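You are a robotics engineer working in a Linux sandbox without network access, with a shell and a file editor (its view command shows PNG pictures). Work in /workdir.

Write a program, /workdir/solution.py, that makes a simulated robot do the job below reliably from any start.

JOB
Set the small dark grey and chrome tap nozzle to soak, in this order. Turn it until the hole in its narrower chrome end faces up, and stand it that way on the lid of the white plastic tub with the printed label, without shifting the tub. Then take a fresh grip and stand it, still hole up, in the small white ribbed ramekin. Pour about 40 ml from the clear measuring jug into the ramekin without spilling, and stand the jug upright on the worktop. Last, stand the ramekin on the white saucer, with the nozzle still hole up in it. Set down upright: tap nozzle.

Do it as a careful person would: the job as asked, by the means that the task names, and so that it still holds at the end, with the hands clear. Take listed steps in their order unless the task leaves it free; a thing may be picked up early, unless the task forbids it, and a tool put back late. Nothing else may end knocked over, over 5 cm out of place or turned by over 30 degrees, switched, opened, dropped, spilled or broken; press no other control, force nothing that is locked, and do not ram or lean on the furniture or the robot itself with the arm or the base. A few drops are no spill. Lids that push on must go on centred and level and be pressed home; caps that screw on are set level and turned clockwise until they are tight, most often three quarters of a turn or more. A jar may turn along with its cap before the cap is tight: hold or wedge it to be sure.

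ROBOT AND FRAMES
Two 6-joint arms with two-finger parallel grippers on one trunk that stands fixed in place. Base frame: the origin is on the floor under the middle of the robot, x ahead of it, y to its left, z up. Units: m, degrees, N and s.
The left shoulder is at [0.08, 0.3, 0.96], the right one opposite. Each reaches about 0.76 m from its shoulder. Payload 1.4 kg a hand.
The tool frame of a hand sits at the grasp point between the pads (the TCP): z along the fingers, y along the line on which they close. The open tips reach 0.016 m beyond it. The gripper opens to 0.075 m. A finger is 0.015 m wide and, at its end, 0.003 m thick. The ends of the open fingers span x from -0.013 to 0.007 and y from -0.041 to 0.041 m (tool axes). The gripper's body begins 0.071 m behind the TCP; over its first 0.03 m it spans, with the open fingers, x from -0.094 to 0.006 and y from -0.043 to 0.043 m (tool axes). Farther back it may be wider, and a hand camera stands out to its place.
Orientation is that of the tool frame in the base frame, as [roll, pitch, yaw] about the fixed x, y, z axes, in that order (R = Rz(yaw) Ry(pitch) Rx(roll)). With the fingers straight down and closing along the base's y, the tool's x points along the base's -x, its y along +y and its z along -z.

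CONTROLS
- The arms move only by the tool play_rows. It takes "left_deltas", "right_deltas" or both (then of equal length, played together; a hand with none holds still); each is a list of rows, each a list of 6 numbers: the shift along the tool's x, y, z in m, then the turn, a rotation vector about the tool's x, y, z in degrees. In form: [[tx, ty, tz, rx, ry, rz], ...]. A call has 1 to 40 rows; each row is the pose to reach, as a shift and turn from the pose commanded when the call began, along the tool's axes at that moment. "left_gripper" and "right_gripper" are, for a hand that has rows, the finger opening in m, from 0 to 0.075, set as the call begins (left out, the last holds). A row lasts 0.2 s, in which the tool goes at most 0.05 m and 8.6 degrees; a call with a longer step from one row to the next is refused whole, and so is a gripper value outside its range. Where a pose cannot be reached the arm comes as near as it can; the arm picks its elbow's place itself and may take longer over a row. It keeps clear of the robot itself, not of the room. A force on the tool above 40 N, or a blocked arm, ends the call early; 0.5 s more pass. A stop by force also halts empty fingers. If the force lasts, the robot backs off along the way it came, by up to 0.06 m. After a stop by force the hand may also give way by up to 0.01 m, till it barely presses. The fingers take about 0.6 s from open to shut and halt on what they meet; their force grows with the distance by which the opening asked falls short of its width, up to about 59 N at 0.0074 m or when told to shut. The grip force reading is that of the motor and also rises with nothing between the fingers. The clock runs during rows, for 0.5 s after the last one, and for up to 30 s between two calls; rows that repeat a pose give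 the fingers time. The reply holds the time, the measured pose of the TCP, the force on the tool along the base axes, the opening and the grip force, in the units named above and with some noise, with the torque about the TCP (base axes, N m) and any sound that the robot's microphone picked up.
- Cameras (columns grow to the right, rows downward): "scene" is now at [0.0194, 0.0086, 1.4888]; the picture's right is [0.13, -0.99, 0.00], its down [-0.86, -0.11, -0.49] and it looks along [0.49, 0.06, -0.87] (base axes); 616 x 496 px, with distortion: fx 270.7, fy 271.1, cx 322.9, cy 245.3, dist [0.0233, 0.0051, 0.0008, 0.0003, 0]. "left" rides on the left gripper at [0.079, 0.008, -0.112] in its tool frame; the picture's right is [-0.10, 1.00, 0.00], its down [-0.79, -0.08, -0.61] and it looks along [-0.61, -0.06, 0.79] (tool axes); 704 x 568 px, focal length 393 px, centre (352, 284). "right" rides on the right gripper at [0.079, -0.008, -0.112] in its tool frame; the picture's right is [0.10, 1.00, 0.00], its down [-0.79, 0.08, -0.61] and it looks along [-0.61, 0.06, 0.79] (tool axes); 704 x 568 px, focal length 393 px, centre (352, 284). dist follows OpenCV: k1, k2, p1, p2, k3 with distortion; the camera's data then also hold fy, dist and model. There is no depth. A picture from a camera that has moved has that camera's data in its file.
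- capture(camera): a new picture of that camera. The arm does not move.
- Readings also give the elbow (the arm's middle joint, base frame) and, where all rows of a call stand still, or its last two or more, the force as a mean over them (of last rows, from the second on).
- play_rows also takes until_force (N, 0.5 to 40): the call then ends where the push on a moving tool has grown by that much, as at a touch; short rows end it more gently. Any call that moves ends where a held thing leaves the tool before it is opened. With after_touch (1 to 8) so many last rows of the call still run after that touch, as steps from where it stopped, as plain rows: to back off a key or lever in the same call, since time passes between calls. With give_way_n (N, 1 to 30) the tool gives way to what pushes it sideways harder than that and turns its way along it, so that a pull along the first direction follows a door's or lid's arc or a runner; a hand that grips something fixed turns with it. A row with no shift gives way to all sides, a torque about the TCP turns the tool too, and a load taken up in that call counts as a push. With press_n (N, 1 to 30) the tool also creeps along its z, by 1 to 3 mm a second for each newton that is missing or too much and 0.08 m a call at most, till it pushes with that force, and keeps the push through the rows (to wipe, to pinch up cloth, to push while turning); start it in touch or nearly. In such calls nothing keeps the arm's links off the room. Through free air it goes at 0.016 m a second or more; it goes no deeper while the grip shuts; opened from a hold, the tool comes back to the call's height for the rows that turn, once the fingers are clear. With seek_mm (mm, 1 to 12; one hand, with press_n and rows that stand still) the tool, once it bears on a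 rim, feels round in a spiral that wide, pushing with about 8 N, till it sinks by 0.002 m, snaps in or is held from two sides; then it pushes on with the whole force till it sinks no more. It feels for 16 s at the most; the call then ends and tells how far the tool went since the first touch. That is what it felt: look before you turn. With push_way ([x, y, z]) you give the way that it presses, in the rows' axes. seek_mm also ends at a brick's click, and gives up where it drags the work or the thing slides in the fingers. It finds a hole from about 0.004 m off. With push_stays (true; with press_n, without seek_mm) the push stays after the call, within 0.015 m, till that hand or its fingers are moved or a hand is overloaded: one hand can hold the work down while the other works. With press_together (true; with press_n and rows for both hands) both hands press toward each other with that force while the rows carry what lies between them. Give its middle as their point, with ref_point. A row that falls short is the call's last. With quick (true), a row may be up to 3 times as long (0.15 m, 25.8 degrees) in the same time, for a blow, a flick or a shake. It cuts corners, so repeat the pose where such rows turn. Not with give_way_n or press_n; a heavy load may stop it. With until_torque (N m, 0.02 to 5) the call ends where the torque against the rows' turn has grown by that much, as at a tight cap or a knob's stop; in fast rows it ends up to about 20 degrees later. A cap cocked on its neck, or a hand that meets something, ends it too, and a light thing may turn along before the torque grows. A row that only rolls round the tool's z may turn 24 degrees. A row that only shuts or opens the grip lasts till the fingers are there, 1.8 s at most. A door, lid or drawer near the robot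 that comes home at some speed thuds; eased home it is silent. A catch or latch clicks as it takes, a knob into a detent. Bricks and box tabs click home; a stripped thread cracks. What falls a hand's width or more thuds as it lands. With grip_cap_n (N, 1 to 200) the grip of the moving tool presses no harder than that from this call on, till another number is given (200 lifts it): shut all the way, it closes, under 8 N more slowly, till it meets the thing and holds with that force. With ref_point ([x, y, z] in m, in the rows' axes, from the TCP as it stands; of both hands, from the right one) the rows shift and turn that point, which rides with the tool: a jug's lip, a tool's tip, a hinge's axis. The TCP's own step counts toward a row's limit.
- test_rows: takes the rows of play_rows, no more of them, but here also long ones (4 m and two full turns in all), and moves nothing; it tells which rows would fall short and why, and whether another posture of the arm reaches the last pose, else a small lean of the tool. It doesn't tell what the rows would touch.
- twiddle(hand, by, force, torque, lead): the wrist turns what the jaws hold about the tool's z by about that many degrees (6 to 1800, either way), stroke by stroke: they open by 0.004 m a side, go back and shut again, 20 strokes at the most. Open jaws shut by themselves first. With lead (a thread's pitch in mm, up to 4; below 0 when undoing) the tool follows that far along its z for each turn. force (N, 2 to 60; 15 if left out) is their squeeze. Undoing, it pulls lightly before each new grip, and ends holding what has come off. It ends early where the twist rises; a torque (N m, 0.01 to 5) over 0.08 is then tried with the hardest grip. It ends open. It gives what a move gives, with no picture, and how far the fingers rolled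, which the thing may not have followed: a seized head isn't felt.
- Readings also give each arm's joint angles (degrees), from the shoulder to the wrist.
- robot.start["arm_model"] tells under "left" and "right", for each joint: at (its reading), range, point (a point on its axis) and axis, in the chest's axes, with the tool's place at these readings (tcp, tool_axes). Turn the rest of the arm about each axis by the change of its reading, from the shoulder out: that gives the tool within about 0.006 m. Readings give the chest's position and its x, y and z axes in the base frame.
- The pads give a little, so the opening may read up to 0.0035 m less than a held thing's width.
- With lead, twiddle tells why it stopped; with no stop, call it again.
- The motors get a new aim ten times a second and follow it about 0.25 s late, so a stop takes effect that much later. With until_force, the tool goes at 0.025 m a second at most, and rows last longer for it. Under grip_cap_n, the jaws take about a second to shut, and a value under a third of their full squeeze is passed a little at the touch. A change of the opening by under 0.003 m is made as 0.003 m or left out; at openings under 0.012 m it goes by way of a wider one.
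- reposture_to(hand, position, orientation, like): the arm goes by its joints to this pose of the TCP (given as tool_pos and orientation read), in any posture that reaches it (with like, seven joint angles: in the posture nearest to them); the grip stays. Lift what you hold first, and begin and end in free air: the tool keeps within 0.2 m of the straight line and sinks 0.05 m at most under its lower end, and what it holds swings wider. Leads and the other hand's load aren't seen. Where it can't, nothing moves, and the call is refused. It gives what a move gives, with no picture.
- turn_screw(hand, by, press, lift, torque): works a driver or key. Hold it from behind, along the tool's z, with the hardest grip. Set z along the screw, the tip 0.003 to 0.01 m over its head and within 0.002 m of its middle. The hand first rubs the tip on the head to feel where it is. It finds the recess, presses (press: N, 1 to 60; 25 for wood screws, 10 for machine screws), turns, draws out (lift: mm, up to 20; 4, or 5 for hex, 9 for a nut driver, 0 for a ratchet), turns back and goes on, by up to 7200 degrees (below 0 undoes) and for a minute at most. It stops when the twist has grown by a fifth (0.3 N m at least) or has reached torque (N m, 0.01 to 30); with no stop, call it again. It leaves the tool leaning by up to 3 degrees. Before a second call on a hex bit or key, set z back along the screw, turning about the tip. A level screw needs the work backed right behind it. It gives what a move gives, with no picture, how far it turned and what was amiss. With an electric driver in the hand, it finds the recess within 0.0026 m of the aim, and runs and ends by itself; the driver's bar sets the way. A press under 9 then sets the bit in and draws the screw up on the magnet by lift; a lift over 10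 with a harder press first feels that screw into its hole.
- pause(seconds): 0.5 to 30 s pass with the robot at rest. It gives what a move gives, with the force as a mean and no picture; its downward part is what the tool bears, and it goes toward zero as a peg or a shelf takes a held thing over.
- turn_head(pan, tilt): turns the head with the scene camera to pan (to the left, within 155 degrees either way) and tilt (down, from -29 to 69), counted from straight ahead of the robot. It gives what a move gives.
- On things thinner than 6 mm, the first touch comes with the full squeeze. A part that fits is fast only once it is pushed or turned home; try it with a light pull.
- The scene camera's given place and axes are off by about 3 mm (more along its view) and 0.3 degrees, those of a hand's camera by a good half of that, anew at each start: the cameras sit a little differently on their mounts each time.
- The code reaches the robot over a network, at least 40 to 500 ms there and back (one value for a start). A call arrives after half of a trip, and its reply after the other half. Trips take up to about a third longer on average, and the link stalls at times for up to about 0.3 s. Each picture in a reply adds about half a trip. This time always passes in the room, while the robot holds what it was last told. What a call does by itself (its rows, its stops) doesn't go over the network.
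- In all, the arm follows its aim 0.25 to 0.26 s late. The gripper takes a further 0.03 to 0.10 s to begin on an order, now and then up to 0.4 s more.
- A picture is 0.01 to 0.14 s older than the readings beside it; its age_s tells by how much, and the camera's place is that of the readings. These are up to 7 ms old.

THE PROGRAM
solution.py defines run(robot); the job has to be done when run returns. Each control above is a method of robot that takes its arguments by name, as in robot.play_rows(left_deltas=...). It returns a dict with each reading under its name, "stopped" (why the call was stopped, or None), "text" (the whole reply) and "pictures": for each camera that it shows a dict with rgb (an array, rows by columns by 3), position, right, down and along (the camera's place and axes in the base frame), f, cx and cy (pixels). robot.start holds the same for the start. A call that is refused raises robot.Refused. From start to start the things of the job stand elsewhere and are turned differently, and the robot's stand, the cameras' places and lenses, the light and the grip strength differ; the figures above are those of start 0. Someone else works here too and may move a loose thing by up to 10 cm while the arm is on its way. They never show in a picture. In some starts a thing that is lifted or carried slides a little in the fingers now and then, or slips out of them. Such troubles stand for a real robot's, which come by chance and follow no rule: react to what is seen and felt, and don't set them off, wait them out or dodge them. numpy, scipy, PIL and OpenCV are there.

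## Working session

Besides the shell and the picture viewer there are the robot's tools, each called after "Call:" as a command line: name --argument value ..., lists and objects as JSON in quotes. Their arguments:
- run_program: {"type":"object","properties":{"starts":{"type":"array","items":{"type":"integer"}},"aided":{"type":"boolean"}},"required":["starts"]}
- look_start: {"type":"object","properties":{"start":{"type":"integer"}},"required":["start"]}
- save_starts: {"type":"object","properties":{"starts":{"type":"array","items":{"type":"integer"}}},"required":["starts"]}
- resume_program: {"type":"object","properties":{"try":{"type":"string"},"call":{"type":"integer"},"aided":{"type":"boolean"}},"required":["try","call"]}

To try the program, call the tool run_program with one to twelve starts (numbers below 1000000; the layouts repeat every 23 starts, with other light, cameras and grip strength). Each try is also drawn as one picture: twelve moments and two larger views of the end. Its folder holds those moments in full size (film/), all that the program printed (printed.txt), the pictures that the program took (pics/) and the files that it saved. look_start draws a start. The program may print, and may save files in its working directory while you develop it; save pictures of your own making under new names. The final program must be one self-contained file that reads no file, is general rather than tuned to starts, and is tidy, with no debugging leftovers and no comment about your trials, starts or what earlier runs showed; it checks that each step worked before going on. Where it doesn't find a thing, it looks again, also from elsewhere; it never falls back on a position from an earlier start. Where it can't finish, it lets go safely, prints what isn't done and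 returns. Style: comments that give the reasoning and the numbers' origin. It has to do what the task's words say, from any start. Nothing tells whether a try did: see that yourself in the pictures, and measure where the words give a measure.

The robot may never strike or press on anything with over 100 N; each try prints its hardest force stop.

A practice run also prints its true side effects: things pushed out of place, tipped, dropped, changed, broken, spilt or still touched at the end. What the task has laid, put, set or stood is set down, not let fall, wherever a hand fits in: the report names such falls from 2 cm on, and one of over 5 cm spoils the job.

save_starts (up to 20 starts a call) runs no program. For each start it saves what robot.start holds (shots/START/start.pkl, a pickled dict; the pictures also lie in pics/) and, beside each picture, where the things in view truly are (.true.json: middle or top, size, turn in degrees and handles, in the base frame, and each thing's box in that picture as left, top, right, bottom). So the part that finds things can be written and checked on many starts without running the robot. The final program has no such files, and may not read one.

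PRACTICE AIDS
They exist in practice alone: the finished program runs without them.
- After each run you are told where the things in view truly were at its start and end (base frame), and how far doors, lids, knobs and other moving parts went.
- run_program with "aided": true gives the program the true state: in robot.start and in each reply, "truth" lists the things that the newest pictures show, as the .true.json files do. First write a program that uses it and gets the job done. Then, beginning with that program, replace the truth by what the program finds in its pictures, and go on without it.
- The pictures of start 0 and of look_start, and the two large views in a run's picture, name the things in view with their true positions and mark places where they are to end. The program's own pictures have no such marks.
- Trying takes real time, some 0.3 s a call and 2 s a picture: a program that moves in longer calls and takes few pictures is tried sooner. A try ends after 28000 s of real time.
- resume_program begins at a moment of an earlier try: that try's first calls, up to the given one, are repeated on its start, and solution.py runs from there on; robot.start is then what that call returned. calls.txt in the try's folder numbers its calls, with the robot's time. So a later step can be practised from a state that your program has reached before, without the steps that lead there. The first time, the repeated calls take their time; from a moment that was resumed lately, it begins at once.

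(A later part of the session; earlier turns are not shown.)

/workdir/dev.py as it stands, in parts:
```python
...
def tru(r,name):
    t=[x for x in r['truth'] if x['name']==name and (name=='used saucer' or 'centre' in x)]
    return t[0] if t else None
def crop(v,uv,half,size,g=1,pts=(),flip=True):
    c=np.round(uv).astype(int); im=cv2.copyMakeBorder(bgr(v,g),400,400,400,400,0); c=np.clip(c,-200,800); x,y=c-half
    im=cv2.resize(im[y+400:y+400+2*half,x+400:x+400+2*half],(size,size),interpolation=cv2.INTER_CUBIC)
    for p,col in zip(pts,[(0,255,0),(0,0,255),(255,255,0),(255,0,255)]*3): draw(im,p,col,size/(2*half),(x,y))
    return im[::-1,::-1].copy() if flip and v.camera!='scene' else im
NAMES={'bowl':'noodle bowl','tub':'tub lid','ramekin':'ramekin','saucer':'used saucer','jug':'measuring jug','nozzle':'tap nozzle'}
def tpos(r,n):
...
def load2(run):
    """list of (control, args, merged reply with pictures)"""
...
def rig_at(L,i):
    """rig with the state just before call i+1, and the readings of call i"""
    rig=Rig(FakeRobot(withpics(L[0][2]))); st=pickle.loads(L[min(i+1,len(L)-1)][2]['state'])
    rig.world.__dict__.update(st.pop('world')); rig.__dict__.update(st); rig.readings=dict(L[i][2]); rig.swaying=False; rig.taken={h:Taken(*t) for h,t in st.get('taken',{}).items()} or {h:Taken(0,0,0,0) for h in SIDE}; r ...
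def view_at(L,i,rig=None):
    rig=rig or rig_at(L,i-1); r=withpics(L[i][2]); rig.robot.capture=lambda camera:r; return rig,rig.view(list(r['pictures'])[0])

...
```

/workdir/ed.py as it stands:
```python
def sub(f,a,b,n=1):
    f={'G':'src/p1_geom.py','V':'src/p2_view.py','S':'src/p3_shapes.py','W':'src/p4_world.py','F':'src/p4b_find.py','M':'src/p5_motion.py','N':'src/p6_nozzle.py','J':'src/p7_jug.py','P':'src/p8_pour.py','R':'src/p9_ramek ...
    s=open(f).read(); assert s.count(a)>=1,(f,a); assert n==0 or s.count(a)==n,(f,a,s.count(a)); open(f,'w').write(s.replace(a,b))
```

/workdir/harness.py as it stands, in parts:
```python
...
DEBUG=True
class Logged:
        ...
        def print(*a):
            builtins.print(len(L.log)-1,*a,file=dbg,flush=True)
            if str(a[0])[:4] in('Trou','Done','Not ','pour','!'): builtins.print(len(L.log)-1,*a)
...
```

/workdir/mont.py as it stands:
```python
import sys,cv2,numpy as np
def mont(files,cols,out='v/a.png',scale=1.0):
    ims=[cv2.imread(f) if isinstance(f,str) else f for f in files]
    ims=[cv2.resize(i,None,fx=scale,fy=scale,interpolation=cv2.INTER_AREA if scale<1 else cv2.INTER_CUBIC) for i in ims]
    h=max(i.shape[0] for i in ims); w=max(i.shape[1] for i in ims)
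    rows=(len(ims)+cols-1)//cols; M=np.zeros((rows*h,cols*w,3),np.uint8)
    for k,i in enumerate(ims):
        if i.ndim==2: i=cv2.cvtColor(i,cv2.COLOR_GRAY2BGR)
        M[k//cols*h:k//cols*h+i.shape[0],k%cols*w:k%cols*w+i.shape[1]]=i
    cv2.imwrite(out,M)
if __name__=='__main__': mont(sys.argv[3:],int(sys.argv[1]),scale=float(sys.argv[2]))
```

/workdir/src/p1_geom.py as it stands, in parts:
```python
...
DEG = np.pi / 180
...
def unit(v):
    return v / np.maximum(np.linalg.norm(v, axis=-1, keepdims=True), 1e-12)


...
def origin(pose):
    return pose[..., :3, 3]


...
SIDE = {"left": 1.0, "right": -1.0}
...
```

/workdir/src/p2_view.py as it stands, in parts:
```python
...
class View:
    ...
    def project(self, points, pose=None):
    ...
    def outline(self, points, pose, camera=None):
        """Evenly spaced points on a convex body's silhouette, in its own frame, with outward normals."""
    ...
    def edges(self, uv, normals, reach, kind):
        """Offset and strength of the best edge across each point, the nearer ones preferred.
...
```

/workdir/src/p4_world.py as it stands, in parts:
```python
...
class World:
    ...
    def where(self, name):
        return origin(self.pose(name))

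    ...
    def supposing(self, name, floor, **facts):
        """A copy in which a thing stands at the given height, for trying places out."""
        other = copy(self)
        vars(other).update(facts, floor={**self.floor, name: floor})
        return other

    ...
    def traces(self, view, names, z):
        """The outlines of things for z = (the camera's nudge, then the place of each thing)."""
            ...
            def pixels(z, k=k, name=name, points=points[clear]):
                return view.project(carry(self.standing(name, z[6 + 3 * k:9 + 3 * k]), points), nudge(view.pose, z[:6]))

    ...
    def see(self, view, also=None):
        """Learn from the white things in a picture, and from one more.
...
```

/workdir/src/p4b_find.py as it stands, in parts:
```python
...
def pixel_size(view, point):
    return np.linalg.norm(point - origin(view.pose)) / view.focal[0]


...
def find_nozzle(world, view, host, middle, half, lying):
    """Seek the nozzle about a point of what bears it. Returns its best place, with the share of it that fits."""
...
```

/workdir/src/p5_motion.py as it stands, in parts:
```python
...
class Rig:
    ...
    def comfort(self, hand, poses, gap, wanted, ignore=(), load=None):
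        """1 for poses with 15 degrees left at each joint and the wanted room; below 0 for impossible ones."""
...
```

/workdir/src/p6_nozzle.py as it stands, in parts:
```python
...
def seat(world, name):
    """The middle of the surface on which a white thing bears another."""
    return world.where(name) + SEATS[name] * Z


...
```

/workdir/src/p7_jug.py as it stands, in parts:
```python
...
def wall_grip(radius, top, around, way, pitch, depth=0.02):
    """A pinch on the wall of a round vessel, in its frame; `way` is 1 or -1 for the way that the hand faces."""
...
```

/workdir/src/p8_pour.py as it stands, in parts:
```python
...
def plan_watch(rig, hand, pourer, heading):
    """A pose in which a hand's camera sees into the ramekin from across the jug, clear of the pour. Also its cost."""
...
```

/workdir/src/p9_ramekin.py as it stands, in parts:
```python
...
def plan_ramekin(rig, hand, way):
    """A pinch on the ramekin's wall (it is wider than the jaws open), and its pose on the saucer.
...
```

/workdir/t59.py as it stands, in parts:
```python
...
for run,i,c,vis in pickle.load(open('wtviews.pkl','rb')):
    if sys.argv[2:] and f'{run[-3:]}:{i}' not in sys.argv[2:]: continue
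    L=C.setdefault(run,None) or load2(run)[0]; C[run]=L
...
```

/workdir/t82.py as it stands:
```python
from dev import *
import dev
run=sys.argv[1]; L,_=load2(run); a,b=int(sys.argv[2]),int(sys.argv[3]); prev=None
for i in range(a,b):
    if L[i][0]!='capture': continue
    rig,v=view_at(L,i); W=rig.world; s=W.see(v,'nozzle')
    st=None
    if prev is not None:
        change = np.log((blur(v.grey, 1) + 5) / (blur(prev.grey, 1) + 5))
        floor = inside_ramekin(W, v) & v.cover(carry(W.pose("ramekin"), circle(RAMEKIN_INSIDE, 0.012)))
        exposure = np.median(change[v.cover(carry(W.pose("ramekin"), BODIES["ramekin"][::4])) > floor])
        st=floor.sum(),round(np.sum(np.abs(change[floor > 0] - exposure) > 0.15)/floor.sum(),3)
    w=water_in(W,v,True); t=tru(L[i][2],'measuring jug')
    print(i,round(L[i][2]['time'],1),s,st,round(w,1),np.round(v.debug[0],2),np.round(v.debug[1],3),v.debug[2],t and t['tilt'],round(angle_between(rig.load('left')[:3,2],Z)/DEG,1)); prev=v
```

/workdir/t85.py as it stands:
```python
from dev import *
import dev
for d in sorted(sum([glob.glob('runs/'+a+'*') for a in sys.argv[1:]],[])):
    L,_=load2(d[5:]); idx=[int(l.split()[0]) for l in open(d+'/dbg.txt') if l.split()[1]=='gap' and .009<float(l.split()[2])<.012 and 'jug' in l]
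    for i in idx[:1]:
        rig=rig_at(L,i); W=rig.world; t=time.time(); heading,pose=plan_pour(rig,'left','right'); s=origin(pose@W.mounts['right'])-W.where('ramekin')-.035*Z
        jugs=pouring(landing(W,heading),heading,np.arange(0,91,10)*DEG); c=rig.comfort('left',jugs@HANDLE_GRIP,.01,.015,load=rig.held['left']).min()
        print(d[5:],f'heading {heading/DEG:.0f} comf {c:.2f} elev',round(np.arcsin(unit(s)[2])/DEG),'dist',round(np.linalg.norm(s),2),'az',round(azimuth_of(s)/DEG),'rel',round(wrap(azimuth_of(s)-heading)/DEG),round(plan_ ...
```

```bash
cd /workdir && cat > m2.py <<'E'
from ed import sub
sub('P','''    for k in np.flatnonzero(comfort > 0.1):
        pose, cost = plan_watch(rig, eye, hand, headings[k])
        if DEBUG > 1: print(f'   {headings[k] / DEG:.0f} comfort {comfort[k]:.2f} merit {merit[k]:.2f} cost {cost:.2f}')
        if merit[k] - 0.4 * cost > best[0]:
            best = merit[k] - 0.4 * cost, headings[k], pose
''','''    for k in np.argsort(-merit):
        if comfort[k] > 0.1 and merit[k] - 0.16 > best[0]:  # the best of views costs 0.4
            pose, cost = plan_watch(rig, eye, hand, headings[k])
            if merit[k] - 0.4 * cost > best[0]:
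                best = merit[k] - 0.4 * cost, headings[k], pose
''')
E
python m2.py; python t85.py 030; python t82.py 030_start133 140 170
```

```text
030_start126 heading -120 comf 0.71 elev 47 dist 0.38 az -140 rel -20 0.45 [0.4144 0.0746 0.85  ] 3.5
030_start127 heading -120 comf 0.62 elev 47 dist 0.38 az -140 rel -20 0.45 [0.4526 0.0723 0.85  ] 3.8
030_start128 heading -114 comf 0.69 elev 35 dist 0.32 az -134 rel -20 0.51 [0.5489 0.0626 0.85  ] 1.4
030_start129 heading -120 comf 0.65 elev 35 dist 0.32 az -140 rel -20 0.51 [0.485  0.0317 0.85  ] 2.4
030_start130 heading -126 comf 0.71 elev 47 dist 0.38 az -146 rel -20 0.45 [0.457  0.0264 0.85  ] 3.5
030_start131 heading -126 comf 0.56 elev 35 dist 0.32 az -146 rel -20 0.51 [0.5105 0.1118 0.85  ] 3.3
030_start132 heading -126 comf 0.77 elev 47 dist 0.38 az -146 rel -20 0.45 [0.4181 0.0399 0.85  ] 3.1
030_start133 heading -114 comf 0.69 elev 41 dist 0.32 az -119 rel -5 0.49 [0.4917 0.0953 0.85  ] 1.9
030_start134 heading -120 comf 0.62 elev 41 dist 0.32 az -125 rel -5 0.49 [0.52   0.0454 0.85  ] 2.2
030_start135 heading -126 comf 0.68 elev 47 dist 0.38 az -146 rel -20 0.45 [0.4408 0.0219 0.85  ] 3.1
140 313.1 {'saucer': True, 'ramekin': True, 'nozzle': True} None 0.0 23.25 0.009 [] 62 62.0
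142 315.1 {'saucer': True, 'ramekin': True, 'nozzle': True} (np.uint64(417), np.float64(0.0)) 0.0 12.0 0.008 [] 63 63.0
144 316.8 {'saucer': True, 'ramekin': True, 'nozzle': True} (np.uint64(412), np.float64(0.0)) 0.0 13.0 0.008 [] 64 63.9
146 319.7 {'saucer': True, 'ramekin': True, 'nozzle': True} (np.uint64(424), np.float64(0.0)) 0.0 12.0 0.008 [] 65 65.2
148 321.6 {'saucer': True, 'ramekin': True, 'nozzle': True} (np.uint64(423), np.float64(0.0)) 0.0 12.0 0.006 [] 66 66.0
150 324.2 {'saucer': True, 'ramekin': True, 'nozzle': True} (np.uint64(423), np.float64(0.0)) 0.0 12.0 0.006 [] 67 67.2
152 326.4 {'saucer': True, 'ramekin': True, 'nozzle': True} (np.uint64(406), np.float64(0.0)) 0.0 12.25 0.007 [] 68 68.0
154 329.0 {'saucer': True, 'ramekin': True, 'nozzle': True} (np.uint64(403), np.float64(0.0)) 0.0 12.0 0.008 [] 68 68.7
156 331.1 {'saucer': True, 'ramekin': True, 'nozzle': True} (np.uint64(408), np.float64(0.01)) 0.0 17.5 0.004 [] 70 70.0
158 333.1 {'saucer': True, 'ramekin': True, 'nozzle': True} (np.uint64(405), np.float64(0.763)) 0.0 12.5 0.02 [] 71 71.3
160 335.5 {'saucer': True, 'ramekin': True, 'nozzle': True} (np.uint64(403), np.float64(0.28)) 17.1 16.25 0.054 [16.25] 71 71.4
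162 337.5 {'saucer': True, 'ramekin': True, 'nozzle': True} (np.uint64(404), np.float64(0.04)) 24.8 18.25 0.076 [18.25] 72 72.2
164 339.6 {'saucer': True, 'ramekin': True, 'nozzle': True} (np.uint64(407), np.float64(0.081)) 32.4 20.25 0.07 [20.25] 72 72.1
167 343.8 {'saucer': True, 'ramekin': True, 'nozzle': True} (np.uint64(414), np.float64(0.0)) 38.2 21.75 0.088 [21.75] 67 67.2
```

```bash
cd /workdir && grep -n -A22 'ramekin right -1' runs/030_start133/dbg.txt | cut -c1-230
```

```text
48:187 ramekin right -1 p53 turn 0 take 1.00 put 1.00 short 0.0 cost 9 top 0.034 room 0.030 ease 16.8
49-187 ramekin right 1 p53 turn 0 take 1.00 put 1.00 short 0.0 cost 9 top 0.034 room 0.030 ease 15.3
50-192   at [ 0.0904 -1.3405  0.922 ] [ 0.1596 -0.1191  0.065 ] [0.4918 0.0952 0.85  ] ramekin:[0.491, 0.096, 0.873] y-85 t0
51-193 gap 0.0084 ramekin:[0.492, 0.098, 0.873] y-84 t0
52-200   hold ramekin [ 2.056   0.9878 -0.2044] [0.1619 0.5009 3.3267] 0.46
53-200   hold wide [1.8593 1.2587 0.862 ] [-4.4468 -6.5485 -1.2266] 0.77
54-200    slid [-1.9798  2.6361  7.4263]
55-207    press [-1.1178 -0.4617  3.9718] 5.9
56-208    press [-0.2957 -0.2401  3.9451] 4.0
57-210 stood [ 0.6309 -0.0015  0.8599] 0.3905796196928684 ramekin:[0.631, -0.001, 0.879] y-81 t0
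58-211 left ramekin:[0.631, -0.001, 0.879] y-81 t0 saucer:[0.63, 0.0, 0.86] y-90 t0 nozzle:[0.628, -0.003, 0.893] y-58 t0
59-214 nozzle ramekin [ 0.6332 -0.0011  0.864 ] [(np.float64(0.57), array([ 0.6329, -0.0032,  0.0009])), (np.float64(0.61), array([ 0.6242,  0.0092, -0.2185]))] nozzle:[0.628, -0.003, 0.893] y-58 t0
60-217 nozzle ramekin [ 0.6333 -0.0011  0.864 ] [(np.float64(0.57), array([ 0.633 , -0.0032, -0.0005])), (np.float64(0.59), array([ 0.6332, -0.0207,  0.3448]))] nozzle:[0.628, -0.003, 0.893] y-58 t0
61-220 nozzle saucer [ 0.6311 -0.0012  0.856 ] [(np.float64(0.49), array([ 0.6104, -0.0105, -0.0132])), (np.float64(0.17), array([ 0.6796, -0.0058, -1.5694]))] nozzle:[0.628, -0.003, 0.893] y-58 t0
62-223 nozzle saucer [ 0.6311 -0.0012  0.856 ] [(np.float64(0.49), array([ 0.6163, -0.0237, -0.0002])), (np.float64(0.14), array([0.6612, 0.0296, 2.5755]))] nozzle:[0.628, -0.003, 0.893] y-58 t0
63-226 nozzle None [ 0.6306 -0.0003  0.85  ] [(np.float64(0.38), array([ 0.6224, -0.0215,  0.0024])), (np.float64(0.25), array([0.5556, 0.0401, 1.6842]))] nozzle:[0.628, -0.003, 0.893] y-58 t0
64-229 nozzle None [ 0.4906 -0.0003  0.85  ] [(0.0, None), (np.float64(0.34), array([0.4805, 0.0858, 0.1331]))] nozzle:[0.628, -0.003, 0.893] y-58 t0
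65-232 nozzle None [ 0.6306 -0.1403  0.85  ] [(np.float64(0.36), array([ 0.5717, -0.052 ,  0.0116])), (np.float64(0.35), array([ 0.5394, -0.0868,  0.2546]))] nozzle:[0.628, -0.003, 0.893] y-58 t0
66-235 nozzle None [0.6306 0.1397 0.85  ] [(np.float64(0.47), array([0.633 , 0.2241, 0.0024])), (np.float64(0.5), array([0.6272, 0.1441, 1.1882]))] nozzle:[0.628, -0.003, 0.893] y-58 t0
67-238 nozzle tub [ 0.4388 -0.0957  0.945 ] [(0.0, None), (0.0, None)] nozzle:[0.628, -0.003, 0.893] y-58 t0
68-241 nozzle tub [ 0.4388 -0.0956  0.945 ] [(0.0, None), (0.0, None)] nozzle:[0.628, -0.003, 0.893] y-58 t0
69-244 nozzle None [ 0.4906 -0.1403  0.85  ] [(np.float64(0.18), array([ 0.5772, -0.0903,  0.0037])), (np.float64(0.25), array([ 0.5753, -0.0749, -0.7293]))] nozzle:[0.628, -0.003, 0.893] y-58 t0
70-247 nozzle None [0.4906 0.1397 0.85  ] [(np.float64(0.35), array([ 0.4811,  0.1727, -0.0079])), (np.float64(0.27), array([0.5807, 0.2015, 0.6921]))] nozzle:[0.628, -0.003, 0.893] y-58 t0
```

```bash
cd /workdir && cat > t86.py <<'E'
from dev import *
# t86.py cols run:idx ...: standing-in-ramekin traces at the best fit
ims=[]; C={}
for a in sys.argv[2:]:
    run,i=a.split(':'); i=int(i); L=C.setdefault(run,None) or load2(run)[0]; C[run]=L
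    rig,v=view_at(L,i); W=rig.world; W.see(v)
    fits,place=find_nozzle(W,v,'ramekin',seat(W,'ramekin'),.021,False); W2=W.supposing('nozzle',seat(W,'ramekin')[2],host='ramekin',lying=False)
    z=np.append(np.zeros(6),place); good=[];bad=[];sh=[]
    for t in W2.traces(v,['nozzle'],z):
        uv=t.pixels(z); off,st=v.edges(uv,t.normals,3,t.kind); ok=(st>t.contrast)&(abs(off)<t.within); good.append(uv[ok]); bad.append(uv[~ok]); sh.append((len(ok),int(ok.sum())))
    c=W.where('ramekin')+.045*Z; print(a,round(fits,2),sh,'elev',np.arcsin(unit(origin(v.pose)-c)[2])/DEG,np.linalg.norm(origin(v.pose)-c))
    for pts in ([],[np.vstack(good),np.vstack(bad)]):
        im=crop(v,v.project(c[None])[0],int(.05/pixel_size(v,c)),400,.7,pts); cv2.putText(im,a[-7:],(4,18),0,.6,(0,255,0),2); ims.append(im)
mont(ims,int(sys.argv[1]))
E
python t86.py 4 030_start133:187 030_start133:214 030_start133:217 030_start133:226
```

```text
030_start133:187 1.0 [(40, 40), (54, 32)] elev 34.791038513405624 0.20762080143749284
030_start133:214 0.57 [(40, 23), (50, 21)] elev 29.094908966212152 0.25256821732225637
030_start133:217 0.57 [(40, 25), (51, 22)] elev 28.65772158635609 0.2303864966562434
030_start133:226 0.57 [(40, 20), (49, 13)] elev 26.072874514443928 0.24883833623985513
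```

View /workdir/v/a.png

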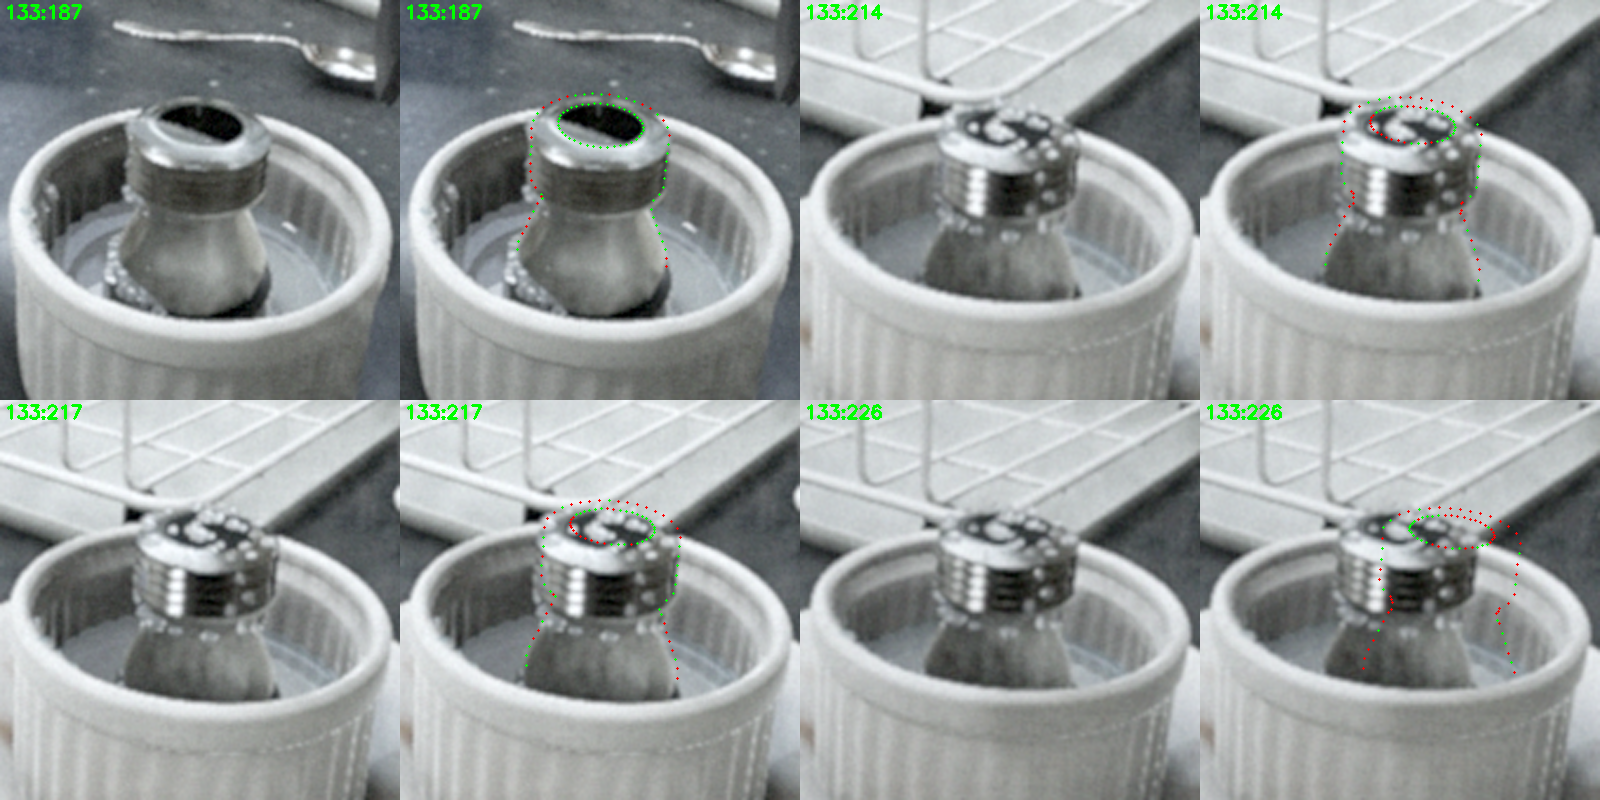

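```bash
cd /workdir && sed -n 185,215p runs/030_start133/calls.txt | tr '\n' ';'; cat > t87.py <<'E'
from dev import *
# t87.py cols half run:idx,idx : crops about the true nozzle
ims=[]
for a in sys.argv[3:]:
  run,idx=a.split(':'); L,_=load2(run)
  ids=[i for i in range(*map(int,idx.split('-'))) if L[i][0]=='capture'] if '-' in idx else map(int,idx.split(','))
  for i in ids:
    rig,v=view_at(L,i); t=tru(L[i][2],'tap nozzle')
    if not t: continue
    t=np.array(t['centre']); im=crop(v,v.project([t])[0],min(390,int(float(sys.argv[2])/pixel_size(v,t))),400,.7); cv2.putText(im,f'{run[-3:]}:{i}',(4,22),0,.7,(0,255,0),2); ims.append(im)
mont(ims,int(sys.argv[1]))
E
python t87.py 4 .07 030_start133:179-215
```

```text
185 416.3 s play_rows;186 417.8 s pause;187 418.0 s capture;188 427.9 s play_rows;189 429.4 s pause;190 429.6 s capture;191 432.6 s play_rows;192 435.6 s play_rows;193 437.0 s play_rows;194 441.9 s play_rows;195 444.1 s play_rows;196 445.4 s play_rows;197 450.8 s play_rows;198 452.2 s pause;199 452.4 s capture;200 453.0 s capture;201 462.4 s play_rows;202 464.2 s play_rows;203 467.4 s play_rows;204 469.9 s play_rows;205 472.3 s play_rows;206 474.4 s play_rows;207 475.8 s play_rows;208 477.1 s play_rows;209 479.5 s play_rows;210 480.8 s play_rows;211 483.2 s play_rows;212 486.0 s play_rows;213 487.4 s pause;214 487.7 s capture;215 490.1 s play_rows;
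```

View /workdir/v/a.png

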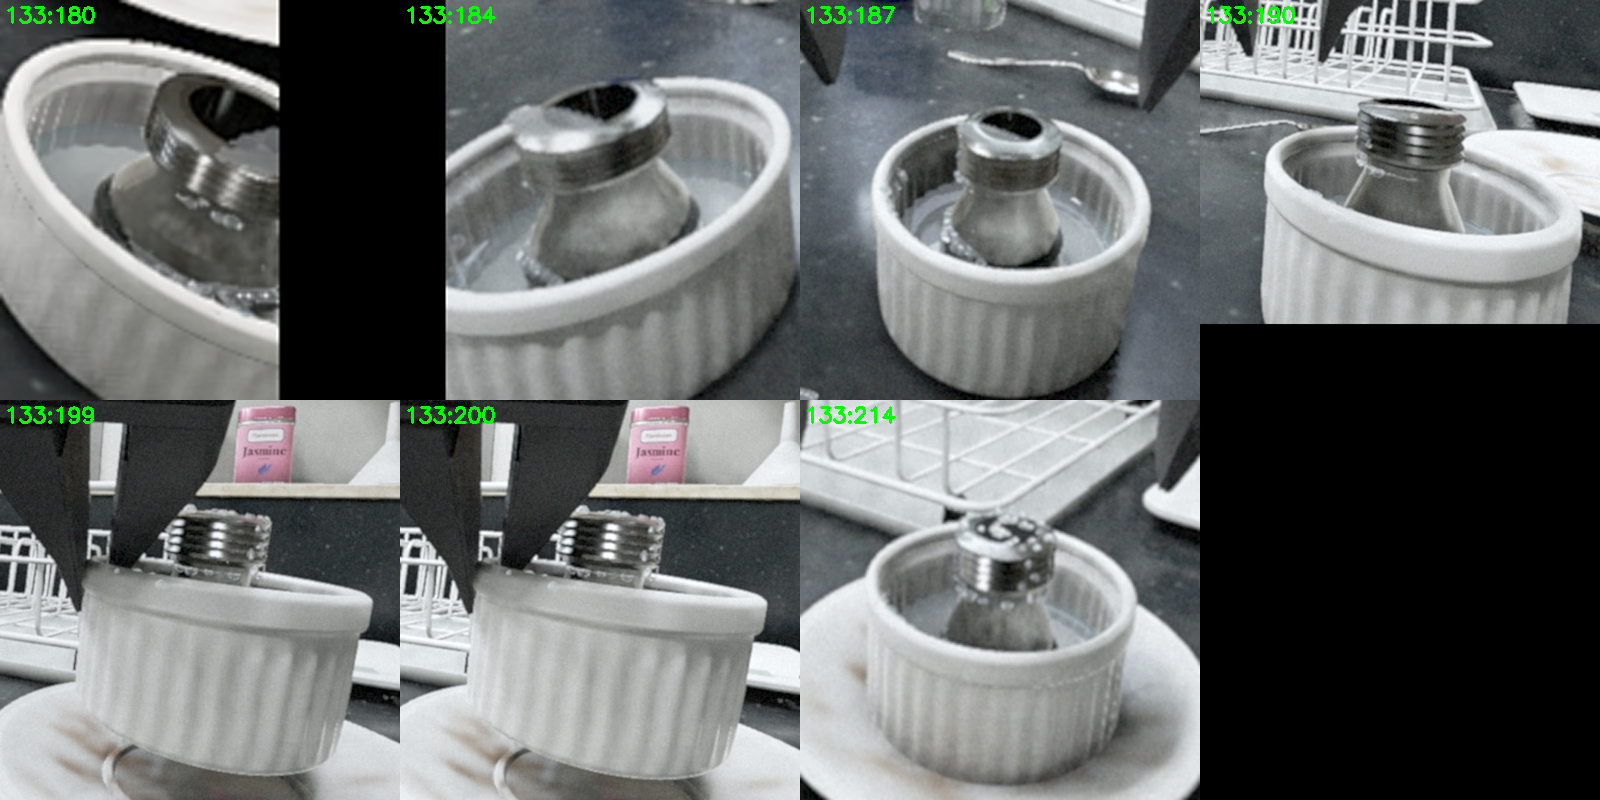

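```bash
cd /workdir && grep -n -A40 'ramekin right -1' runs/030_start129/dbg.txt | cut -c1-200 | head -60; cat t74.py; python t74.py 030_start129 216 226 right ramekin;  python t74.py 030_start129 234 243 right ramekin
```

```text
55:216 ramekin right -1 p48 turn 0 take 1.00 put 1.00 short 0.0 cost 63 top 0.089 room 0.023 ease 15.5
56-216 ramekin right 1 p53 turn 30 take 1.00 put 1.00 short 0.0 cost 83 top 0.091 room 0.021 ease 20.3
57-221   at [-0.343   0.3541 -1.6113] [-0.059   0.3051 -0.0508] [0.4852 0.0317 0.85  ] ramekin:[0.485, 0.031, 0.873] y94 t0
58-222 gap 0.0062 ramekin:[0.486, 0.033, 0.873] y96 t0
59-223 Trouble (stand the ramekin on the saucer): the ramekin slipped out of the right hand.
60-230 nozzle ramekin [0.4832 0.0342 0.858 ] [(np.float64(0.95), array([ 0.4849,  0.0349, -0.0076])), (np.float64(0.71), array([ 0.4951,  0.0406, -2.5169]))] nozzle:[0.485, 0.033, 0.887] y-62 t0
61-230 volume 43.00800000000005 (np.float64(23.000000000000014), np.float64(0.11881739203784036), array([23.]))
62:230 ramekin right -1 p48 turn 0 take 1.00 put 1.00 short 0.0 cost 63 top 0.089 room 0.019 ease 16.3
63-230 ramekin right 1 p48 turn 15 take 1.00 put 1.00 short 0.0 cost 63 top 0.076 room 0.018 ease 15.0
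64-239   at [1.006  1.1705 2.4833] [ 0.472  -0.2532 -0.0003] [0.483  0.0341 0.85  ] ramekin:[0.483, 0.033, 0.873] y95 t0
65-240 gap 0.0067 ramekin:[0.483, 0.034, 0.874] y95 t1
66-241 Trouble (stand the ramekin on the saucer): the ramekin slipped out of the right hand.
67-248 nozzle ramekin [0.4797 0.0318 0.858 ] [(np.float64(0.98), array([ 0.4813,  0.0323, -0.013 ])), (np.float64(0.54), array([ 0.4982,  0.0272, -3.1416]))] nozzle:[0.481, 0.032, 0.887] y-64 t0
68-248 volume 42.04800000000005 (np.float64(22.750000000000014), np.float64(0.12725329330542817), array([22.75]))
69:248 ramekin right -1 p48 turn 0 take 1.00 put 1.00 short 0.0 cost 63 top 0.089 room 0.021 ease 16.1
70-248 ramekin right 1 p48 turn 30 take 1.00 put 0.99 short 0.0 cost 67 top 0.089 room 0.019 ease 14.8
71-256   at [ 0.8675 -0.0947  0.8199] [-0.0026 -0.2898  0.088 ] [0.4795 0.0317 0.85  ] ramekin:[0.48, 0.031, 0.873] y93 t0
72-257 gap 0.0067 ramekin:[0.48, 0.034, 0.873] y94 t0
73-264   hold ramekin [-0.0609  0.6773  0.77  ] [-1.5474 -1.8708  0.487 ] 0.88
74-264    slid [-0.6524  1.7006  2.8213]
75-268    press [ 0.4481 -0.7784  0.727 ] 3.4
76-269    press [ 0.4253 -0.7882  0.2874] 0.7
77-271 stood [ 0.6779 -0.0999  0.8563] 0.04896324915976479 ramekin:[0.678, -0.099, 0.879] y94 t0
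78-272 left ramekin:[0.678, -0.099, 0.879] y94 t0 saucer:[0.677, -0.099, 0.86] y175 t0 nozzle:[0.68, -0.097, 0.893] y-67 t0
79-275 nozzle ramekin [ 0.6786 -0.0993  0.864 ] [(np.float64(0.88), array([ 0.6792, -0.0982, -0.0235])), (np.float64(0.66), array([ 0.6833, -0.1122,  1.1958]))] nozzle:[0.68, -0.097, 0.893] y-67 t0
80-275 volume 37.24800000000005 (np.float64(21.50000000000001), np.float64(0.11473662414461544), array([21.5])) [ 1.0874 -0.22    6.    ]
81-276 Done.
from dev import *
L,_=load2(sys.argv[1])
for i in range(int(sys.argv[2]),int(sys.argv[3])):
    n,kw,r=L[i]; h=sys.argv[4]; t=tru(r,NAMES[sys.argv[5]])
    print(i,n,len(kw.get(h+'_deltas',[])),r['time'],r.get('stopped'),r[h+'_finger_gap'],r[h+'_gripper_force'],r[h+'_force'],r[h+'_tool_pos'],r[h+'_orientation'],t and (t['centre'],t['yaw'],t['tilt']),[ (k,r[k]) for k in r if 'sound' in k or 'heard' in k])
216 capture 0 430.5 None 0.075 0.2 [1.4, 0.9, 0.1] [0.4328, 0.0012, 0.995] [178.5, 25.6, -143.4] ([0.485, 0.031, 0.873], 94.0, 0) []
217 play_rows 10 439.4 None 0.0224 0.1 [3.3, 3.1, 1.4] [0.4535, 0.0603, 0.9416] [177.7, 47.4, -138.8] ([0.485, 0.031, 0.873], 94.0, 0) []
218 pause 0 440.6 None 0.0224 0.2 [0.5, -0.6, 1.4] [0.4532, 0.0605, 0.9413] [177.7, 47.4, -138.7] ([0.485, 0.031, 0.873], 94.0, 0) []
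219 capture 0 440.6 None 0.0224 0.2 [0.5, -0.6, 1.4] [0.4532, 0.0605, 0.9413] [177.7, 47.4, -138.7] ([0.485, 0.031, 0.873], 94.0, 0) []
220 play_rows 8 443.3 None 0.0224 0.0 [-0.5, -0.1, 1.1] [0.4556, 0.0639, 0.9263] [178.1, 48.7, -138.1] ([0.485, 0.031, 0.873], 94.0, 0) []
221 play_rows 11 446.1 None 0.0224 0.1 [2.0, 1.3, 1.7] [0.4551, 0.063, 0.8962] [178.2, 48.6, -138.0] ([0.485, 0.031, 0.873], 94.0, 0) []
222 play_rows 2 447.2 None 0.0062 53.5 [-1.6, -1.0, 1.7] [0.4555, 0.0629, 0.8962] [178.9, 48.7, -137.3] ([0.486, 0.033, 0.873], 96.0, 0) []
223 play_rows 21 452.1 stopped in row 20 (right hand): the held thing left the tool; the commanded pose is now the measured one 0.0 36.2 [0.6, 0.1, 0.0] [0.4607, 0.0683, 0.9432] [179.5, 51.4, -136.2] ([0.483, 0.033, 0.873], 95.0, 0) []
224 play_rows 8 454.3 None 0.0 36.5 [3.8, 3.5, 1.0] [0.4333, 0.0407, 0.9749] [179.6, 51.7, -136.3] ([0.483, 0.033, 0.873], 95.0, 0) []
225 play_rows 11 457.1 None 0.0745 0.1 [-1.5, -0.7, -0.1] [0.574, -0.12, 0.9977] [178.7, 35.4, -163.2] ([0.483, 0.033, 0.873], 95.0, 0) []
234 play_rows 10 479.3 None 0.0224 0.0 [-1.3, 0.2, 0.3] [0.4521, 0.0682, 0.9232] [178.2, 48.1, -138.7] ([0.483, 0.033, 0.873], 95.0, 0) []
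235 play_rows 7 481.3 None 0.0224 0.0 [0.3, -0.8, -0.7] [0.4527, 0.0665, 0.9242] [177.7, 48.5, -139.6] ([0.483, 0.033, 0.873], 95.0, 0) []
236 play_rows 3 482.4 None 0.0224 0.0 [-0.8, -0.5, -1.8] [0.4527, 0.0658, 0.9255] [177.7, 48.2, -139.7] ([0.483, 0.033, 0.873], 95.0, 0) []
237 play_rows 15 486.0 None 0.0224 0.0 [0.0, 1.2, 2.0] [0.456, 0.0668, 0.8966] [177.6, 48.6, -140.0] ([0.483, 0.033, 0.873], 95.0, 0) []
238 play_rows 3 487.2 None 0.0224 0.0 [1.2, -1.3, 1.5] [0.4534, 0.0671, 0.8938] [177.6, 48.4, -140.0] ([0.483, 0.033, 0.873], 95.0, 0) []
239 play_rows 3 488.4 None 0.0224 0.1 [-1.4, -1.5, -0.2] [0.4532, 0.0655, 0.8934] [178.2, 47.9, -139.5] ([0.483, 0.033, 0.873], 95.0, 0) []
240 play_rows 2 489.6 None 0.0067 52.9 [-3.4, -2.7, 0.9] [0.4546, 0.0653, 0.8949] [179.1, 48.0, -138.8] ([0.483, 0.034, 0.874], 95.0, 1) []
241 play_rows 20 494.0 stopped in row 18 (right hand): the held thing left the tool; the commanded pose is now the measured one 0.0 38.1 [0.4, -0.3, 0.5] [0.4611, 0.0698, 0.9394] [179.5, 51.1, -138.7] ([0.48, 0.031, 0.873], 93.0, 0) []
242 play_rows 8 496.2 None 0.0 38.5 [3.8, 2.7, -0.3] [0.4328, 0.0441, 0.9708] [179.5, 51.1, -138.6] ([0.48, 0.031, 0.873], 93.0, 0) []
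```

```bash
cd /workdir && cat t79.py; cat > m3.py <<'E'
from ed import sub
sub('R','''    pitch = np.array([30, 40, 48, 53, 57, 60]) * DEG  # beyond these the camera would touch the worktop
    grips = wall_grip(0.042, 0.046, around, way, pitch[:, None], 0.015)
''','''    # A deep pinch holds best; it ends just above the water. A flat hand reaches farthest, but it has to
    # pinch higher up to keep its camera off the worktop.
    pitch = np.array([30, 40, 48, 53, 57, 57, 60]) * DEG
    depth = np.array([0.022, 0.022, 0.022, 0.022, 0.019, 0.015, 0.015])
    grips = wall_grip(0.042, 0.046, around, way, pitch[:, None], depth[:, None])
''')
sub('R','''    merit = both - 0.1 * np.abs(turns) - 0.3 * pitch[:, None, None]
''','''    merit = both - 0.1 * np.abs(turns) + (40 * depth - 0.3 * pitch)[:, None, None]
''')
sub('R','''p{pitch[k] / DEG:.0f} turn''','''p{pitch[k] / DEG:.0f} d{depth[k]} turn''')
sub('R','(0.004, 0.012), 200','(0.004, 0.013), 200')
sub('N','''        if host and host == world.host:  # a worse view will do for what is known already
            found = [(fits + 0.07 * (lying == world.lying), place, lying) for fits, place, lying in found]
        return max(found, key=lambda entry: entry[0])
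''','''        return max(((fits + credit(host, place, lying), place, lying) for fits, place, lying in found),
                   key=lambda entry: entry[0])
''')
sub('N','''    def best_fit(view, host, middle, half):
        found = [(*find''','''    def credit(host, place, lying):
        """A worse fit will do for what is known already, the more so once drops may break up its outline."""
        if place is None or not host or (host, lying) != (world.host, world.lying):
            return 0.0
        return 0.22 if world.water and np.linalg.norm(place[:2] - world.where("nozzle")[:2]) < 0.01 else 0.07

    def best_fit(view, host, middle, half):
        found = [(*find''')
E
python m3.py; cat > t88.py <<'E'
from dev import *
import dev
for d in sorted(sum([glob.glob('runs/'+a+'*') for a in sys.argv[1:]],[])):
    L,_=load2(d[5:]); ls=[l for l in open(d+'/dbg.txt') if l.split()[1]=='ramekin' and 'take' in l]
    if not ls: continue
    i=int(ls[0].split()[0]); print(d[5:]); print(''.join('   old '+l for l in ls if int(l.split()[0])==i),end='')
    rig=rig_at(L,i); print('  ->',[round(plan_ramekin(rig,h,w)[0],2) for h in SIDE for w in (-1,1)])
E
python t88.py 025 > o1.txt & python t88.py 030 > o2.txt; wait; cat o1.txt o2.txt | cut -c1-120
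```

```text
from dev import *
import dev
wg=dev.wall_grip
for d in sorted(glob.glob('runs/025*')+glob.glob('runs/023_start11[0-6]')):
    I=[int(l.split()[0]) for l in open(d+'/dbg.txt') if ' ramekin right' in l or ' ramekin left' in l]
    if not I: continue
    L,_=load2(d[5:]); rig=rig_at(L,I[0]); dev.DEBUG=0; out=[]
    for depth in(.015,.02):
        dev.wall_grip=lambda r,t,a,w,p,_:wg(r,t,a,w,p,depth)
        out.append([plan_ramekin(rig,h,w)[0] for h in SIDE for w in(-1,1)])
    print(d[-3:],np.round(out[0],2),np.round(out[1],2),flush=True)
025_start118
   old 221 ramekin right -1 p57 turn 0 take 1.00 put 1.00 short 0.0 cost 88 top 0.034 room 0.016 ease 9.1
   old 221 ramekin right 1 p57 turn 0 take 1.00 put 1.00 short 0.0 cost 84 top 0.034 room 0.012 ease 11.0
ramekin right -1 p57 d0.015 turn 0 take 1.00 put 1.00 short 0.0 cost 88 top 0.034 room 0.016 ease 9.1
ramekin right 1 p57 d0.015 turn 0 take 1.00 put 1.00 short 0.0 cost 84 top 0.034 room 0.012 ease 11.0
  -> [-inf, -inf, np.float64(1.08), np.float64(1.09)]
025_start119
   old 204 ramekin right -1 p48 turn 0 take 1.00 put 1.00 short 0.0 cost 55 top 0.076 room 0.016 ease 15.6
   old 204 ramekin right 1 p48 turn 0 take 1.00 put 1.00 short 0.0 cost 56 top 0.076 room 0.016 ease 14.2
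ramekin right -1 p48 d0.022 turn 0 take 0.77 put 0.72 short 0.0 cost 67 top 0.091 room 0.011 ease 21.1
ramekin right 1 p48 d0.022 turn 0 take 1.00 put 0.72 short 0.0 cost 67 top 0.091 room 0.014 ease 19.1
  -> [-inf, -inf, np.float64(1.18), np.float64(1.18)]
025_start121
   old 185 ramekin right -1 p53 turn -12 take 1.00 put 1.00 short 0.0 cost 13 top 0.034 room 0.021 ease 20.8
   old 185 ramekin right 1 p53 turn 0 take 1.00 put 1.00 short 0.0 cost 14 top 0.034 room 0.021 ease 23.4
ramekin right -1 p48 d0.022 turn 0 take 1.00 put 0.72 short 0.0 cost 76 top 0.034 room 0.012 ease 14.1
ramekin right 1 p48 d0.022 turn 0 take 1.00 put 0.72 short 0.0 cost 26 top 0.034 room 0.015 ease 14.2
  -> [-inf, -inf, np.float64(1.16), np.float64(1.28)]
025_start122
   old 208 ramekin right -1 p57 turn 0 take 1.00 put 1.00 short 0.0 cost 19 top 0.034 room 0.027 ease 16.5
   old 208 ramekin right 1 p57 turn 0 take 1.00 put 1.00 short 0.0 cost 25 top 0.034 room 0.028 ease 15.3
ramekin right -1 p57 d0.015 turn 0 take 1.00 put 1.00 short 0.0 cost 19 top 0.034 room 0.027 ease 16.5
ramekin right 1 p57 d0.015 turn 0 take 1.00 put 1.00 short 0.0 cost 25 top 0.034 room 0.028 ease 15.3
  -> [-inf, -inf, np.float64(1.25), np.float64(1.24)]
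025_start123
   old 180 ramekin right -1 p40 turn 0 take 1.00 put 1.00 short 0.0 cost 9 top 0.034 room 0.032 ease 18.1
   old 180 ramekin right 1 p40 turn 9 take 1.00 put 1.00 short 0.0 cost 12 top 0.034 room 0.025 ease 18.2
ramekin right -1 p40 d0.022 turn 0 take 0.90 put 0.81 short 0.0 cost 9 top 0.034 room 0.032 ease 15.0
ramekin right 1 p40 d0.022 turn 9 take 0.82 put 0.81 short 0.0 cost 16 top 0.034 room 0.022 ease 15.7
  -> [-inf, -inf, np.float64(1.45), np.float64(1.42)]
025_start124
   old 211 ramekin left -1 p53 turn 0 take 1.00 put 1.00 short 0.0 cost 24 top 0.034 room 0.018 ease 19.0
   old 211 ramekin left 1 p60 turn 27 take 0.46 put 0.77 short 0.0 cost 69 top 0.034 room 0.009 ease 14.0
   old 211 ramekin right -1 p57 turn 0 take 1.00 put 0.69 short 0.0 cost 11 top 0.034 room 0.016 ease 10.4
   old 211 ramekin right 1 p57 turn 0 take 1.00 put 0.64 short 0.0 cost 12 top 0.044 room 0.017 ease 9.6
ramekin left -1 p48 d0.022 turn 15 take 0.77 put 0.72 short 0.0 cost 34 top 0.034 room 0.015 ease 10.8
ramekin left 1 p60 d0.015 turn 27 take 0.46 put 0.77 short 0.0 cost 69 top 0.034 room 0.009 ease 14.0
ramekin right -1 p57 d0.019 turn 0 take 0.82 put 0.73 short 0.0 cost 9 top 0.034 room 0.012 ease 11.0
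ramekin right 1 p57 d0.019 turn 0 take 0.82 put 0.60 short 0.0 cost 13 top 0.034 room 0.009 ease 11.2
  -> [np.float64(1.23), np.float64(0.53), np.float64(1.17), np.float64(1.03)]
025_start125
   old 202 ramekin right -1 p48 turn 0 take 1.00 put 1.00 short 0.0 cost 66 top 0.089 room 0.023 ease 15.2
   old 202 ramekin right 1 p57 turn 6 take 1.00 put 1.00 short 0.0 cost 42 top 0.034 room 0.017 ease 15.3
ramekin right -1 p48 d0.022 turn 0 take 0.77 put 0.72 short 0.0 cost 72 top 0.091 room 0.022 ease 11.5
ramekin right 1 p57 d0.015 turn 6 take 1.00 put 1.00 short 0.0 cost 42 top 0.034 room 0.017 ease 15.3
  -> [-inf, -inf, np.float64(1.17), np.float64(1.19)]
030_start126
   old 202 ramekin right -1 p57 turn 0 take 0.97 put 0.78 short 0.0 cost 129 top 0.119 room 0.025 ease 11.7
   old 202 ramekin right 1 p57 turn 0 take 1.00 put 0.78 short 0.0 cost 130 top 0.119 room 0.025 ease 11.6
ramekin right -1 p57 d0.019 turn 0 take 0.67 put 0.64 short 0.0 cost 140 top 0.121 room 0.022 ease 9.6
ramekin right 1 p57 d0.019 turn 0 take 0.82 put 0.64 short 0.0 cost 140 top 0.119 room 0.017 ease 9.6
  -> [-inf, -inf, np.float64(0.75), np.float64(0.75)]
030_start127
   old 206 ramekin right -1 p57 turn 0 take 1.00 put 1.00 short 0.0 cost 96 top 0.106 room 0.022 ease 27.5
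   old 206 ramekin right 1 p57 turn 0 take 1.00 put 1.00 short 0.0 cost 105 top 0.106 room 0.017 ease 27.2
ramekin right -1 p57 d0.015 turn 0 take 1.00 put 1.00 short 0.0 cost 96 top 0.106 room 0.022 ease 27.5
ramekin right 1 p57 d0.015 turn 0 take 1.00 put 1.00 short 0.0 cost 105 top 0.106 room 0.017 ease 27.2
  -> [-inf, -inf, np.float64(1.06), np.float64(1.04)]
030_start128
   old 184 ramekin left -1 p60 turn 0 take 0.46 put 0.16 short 0.008 cost 42 top 0.034 room 0.002 ease 5.1
   old 184 ramekin right -1 p60 turn 0 take 0.46 put 0.65 short 0.0 cost 11 top 0.034 room 0.021 ease 9.7
   old 184 ramekin right 1 p60 turn 0 take 0.46 put 0.53 short 0.0 cost 31 top 0.034 room 0.007 ease 8.7
ramekin left -1 p60 d0.015 turn 0 take 0.46 put 0.16 short 0.008 cost 42 top 0.034 room 0.002 ease 5.1
ramekin right -1 p60 d0.015 turn 0 take 0.46 put 0.65 short 0.0 cost 11 top 0.034 room 0.021 ease 9.7
ramekin right 1 p60 d0.015 turn 0 take 0.46 put 0.53 short 0.0 cost 31 top 0.034 room 0.007 ease 8.7
  -> [np.float64(0.34), -inf, np.float64(0.72), np.float64(0.67)]
030_start129
   old 216 ramekin right -1 p48 turn 0 take 1.00 put 1.00 short 0.0 cost 63 top 0.089 room 0.023 ease 15.5
   old 216 ramekin right 1 p53 turn 30 take 1.00 put 1.00 short 0.0 cost 83 top 0.091 room 0.021 ease 20.3
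ramekin right -1 p48 d0.022 turn 0 take 1.00 put 0.72 short 0.0 cost 74 top 0.094 room 0.015 ease 15.5
ramekin right 1 p48 d0.022 turn 30 take 0.72 put 0.72 short 0.0 cost 82 top 0.091 room 0.016 ease 14.1
  -> [-inf, -inf, np.float64(1.16), np.float64(1.09)]
030_start130
   old 204 ramekin right -1 p53 turn 0 take 1.00 put 1.00 short 0.0 cost 80 top 0.034 room 0.013 ease 8.5
   old 204 ramekin right 1 p53 turn 0 take 1.00 put 1.00 short 0.0 cost 89 top 0.034 room 0.010 ease 12.3
ramekin right -1 p57 d0.015 turn 0 take 1.00 put 1.00 short 0.0 cost 25 top 0.034 room 0.024 ease 13.4
ramekin right 1 p57 d0.015 turn 0 take 1.00 put 1.00 short 0.0 cost 27 top 0.034 room 0.018 ease 16.0
  -> [-inf, -inf, np.float64(1.24), np.float64(1.23)]
030_start131
   old 179 ramekin right -1 p57 turn 0 take 1.00 put 0.93 short 0.0 cost 162 top 0.109 room 0.014 ease 9.8
   old 179 ramekin right 1 p57 turn 15 take 1.00 put 1.00 short 0.0 cost 161 top 0.109 room 0.015 ease 12.3
ramekin right -1 p57 d0.019 turn 0 take 0.82 put 0.81 short 0.0 cost 188 top 0.119 room 0.015 ease 12.6
ramekin right 1 p57 d0.015 turn 15 take 1.00 put 1.00 short 0.0 cost 161 top 0.109 room 0.015 ease 12.3
  -> [-inf, -inf, np.float64(0.8), np.float64(0.87)]
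030_start132
   old 223 ramekin right -1 p60 turn 0 take 0.46 put 0.77 short 0.0 cost 20 top 0.034 room 0.016 ease 11.7
   old 223 ramekin right 1 p60 turn 0 take 0.46 put 0.57 short 0.0 cost 33 top 0.034 room 0.016 ease 8.6
ramekin right -1 p60 d0.015 turn 0 take 0.46 put 0.77 short 0.0 cost 20 top 0.034 room 0.016 ease 11.7
ramekin right 1 p60 d0.015 turn 0 take 0.46 put 0.57 short 0.0 cost 33 top 0.034 room 0.016 ease 8.6
  -> [-inf, -inf, np.float64(0.7), np.float64(0.66)]
030_start133
   old 187 ramekin right -1 p53 turn 0 take 1.00 put 1.00 short 0.0 cost 9 top 0.034 room 0.030 ease 16.8
   old 187 ramekin right 1 p53 turn 0 take 1.00 put 1.00 short 0.0 cost 9 top 0.034 room 0.030 ease 15.3
ramekin right -1 p48 d0.022 turn 0 take 0.77 put 0.72 short 0.0 cost 68 top 0.091 room 0.014 ease 11.5
ramekin right 1 p48 d0.022 turn 0 take 1.00 put 0.72 short 0.0 cost 68 top 0.091 room 0.012 ease 11.0
  -> [-inf, -inf, np.float64(1.18), np.float64(1.18)]
030_start134
   old 208 ramekin right -1 p60 turn 0 take 0.46 put 0.54 short 0.0 cost 214 top 0.121 room 0.012 ease 10.4
   old 208 ramekin right 1 p60 turn 6 take 0.46 put 0.77 short 0.0 cost 240 top 0.119 room 0.011 ease 11.8
ramekin right -1 p60 d0.015 turn 0 take 0.46 put 0.54 short 0.0 cost 214 top 0.121 room 0.012 ease 10.4
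ramekin right 1 p60 d0.015 turn 6 take 0.46 put 0.77 short 0.0 cost 240 top 0.119 room 0.011 ease 11.8
  -> [-inf, -inf, np.float64(0.21), np.float64(0.14)]
030_start135
   old 208 ramekin right -1 p40 turn 0 take 1.00 put 1.00 short 0.0 cost 12 top 0.034 room 0.032 ease 18.8
   old 208 ramekin right 1 p40 turn 0 take 1.00 put 1.00 short 0.0 cost 12 top 0.034 room 0.043 ease 18.1
ramekin right -1 p40 d0.022 turn 0 take 1.00 put 0.81 short 0.0 cost 12 top 0.034 room 0.039 ease 15.2
ramekin right 1 p40 d0.022 turn 0 take 1.00 put 0.81 short 0.0 cost 12 top 0.034 room 0.043 ease 15.1
  -> [-inf, -inf, np.float64(1.45), np.float64(1.45)]
```

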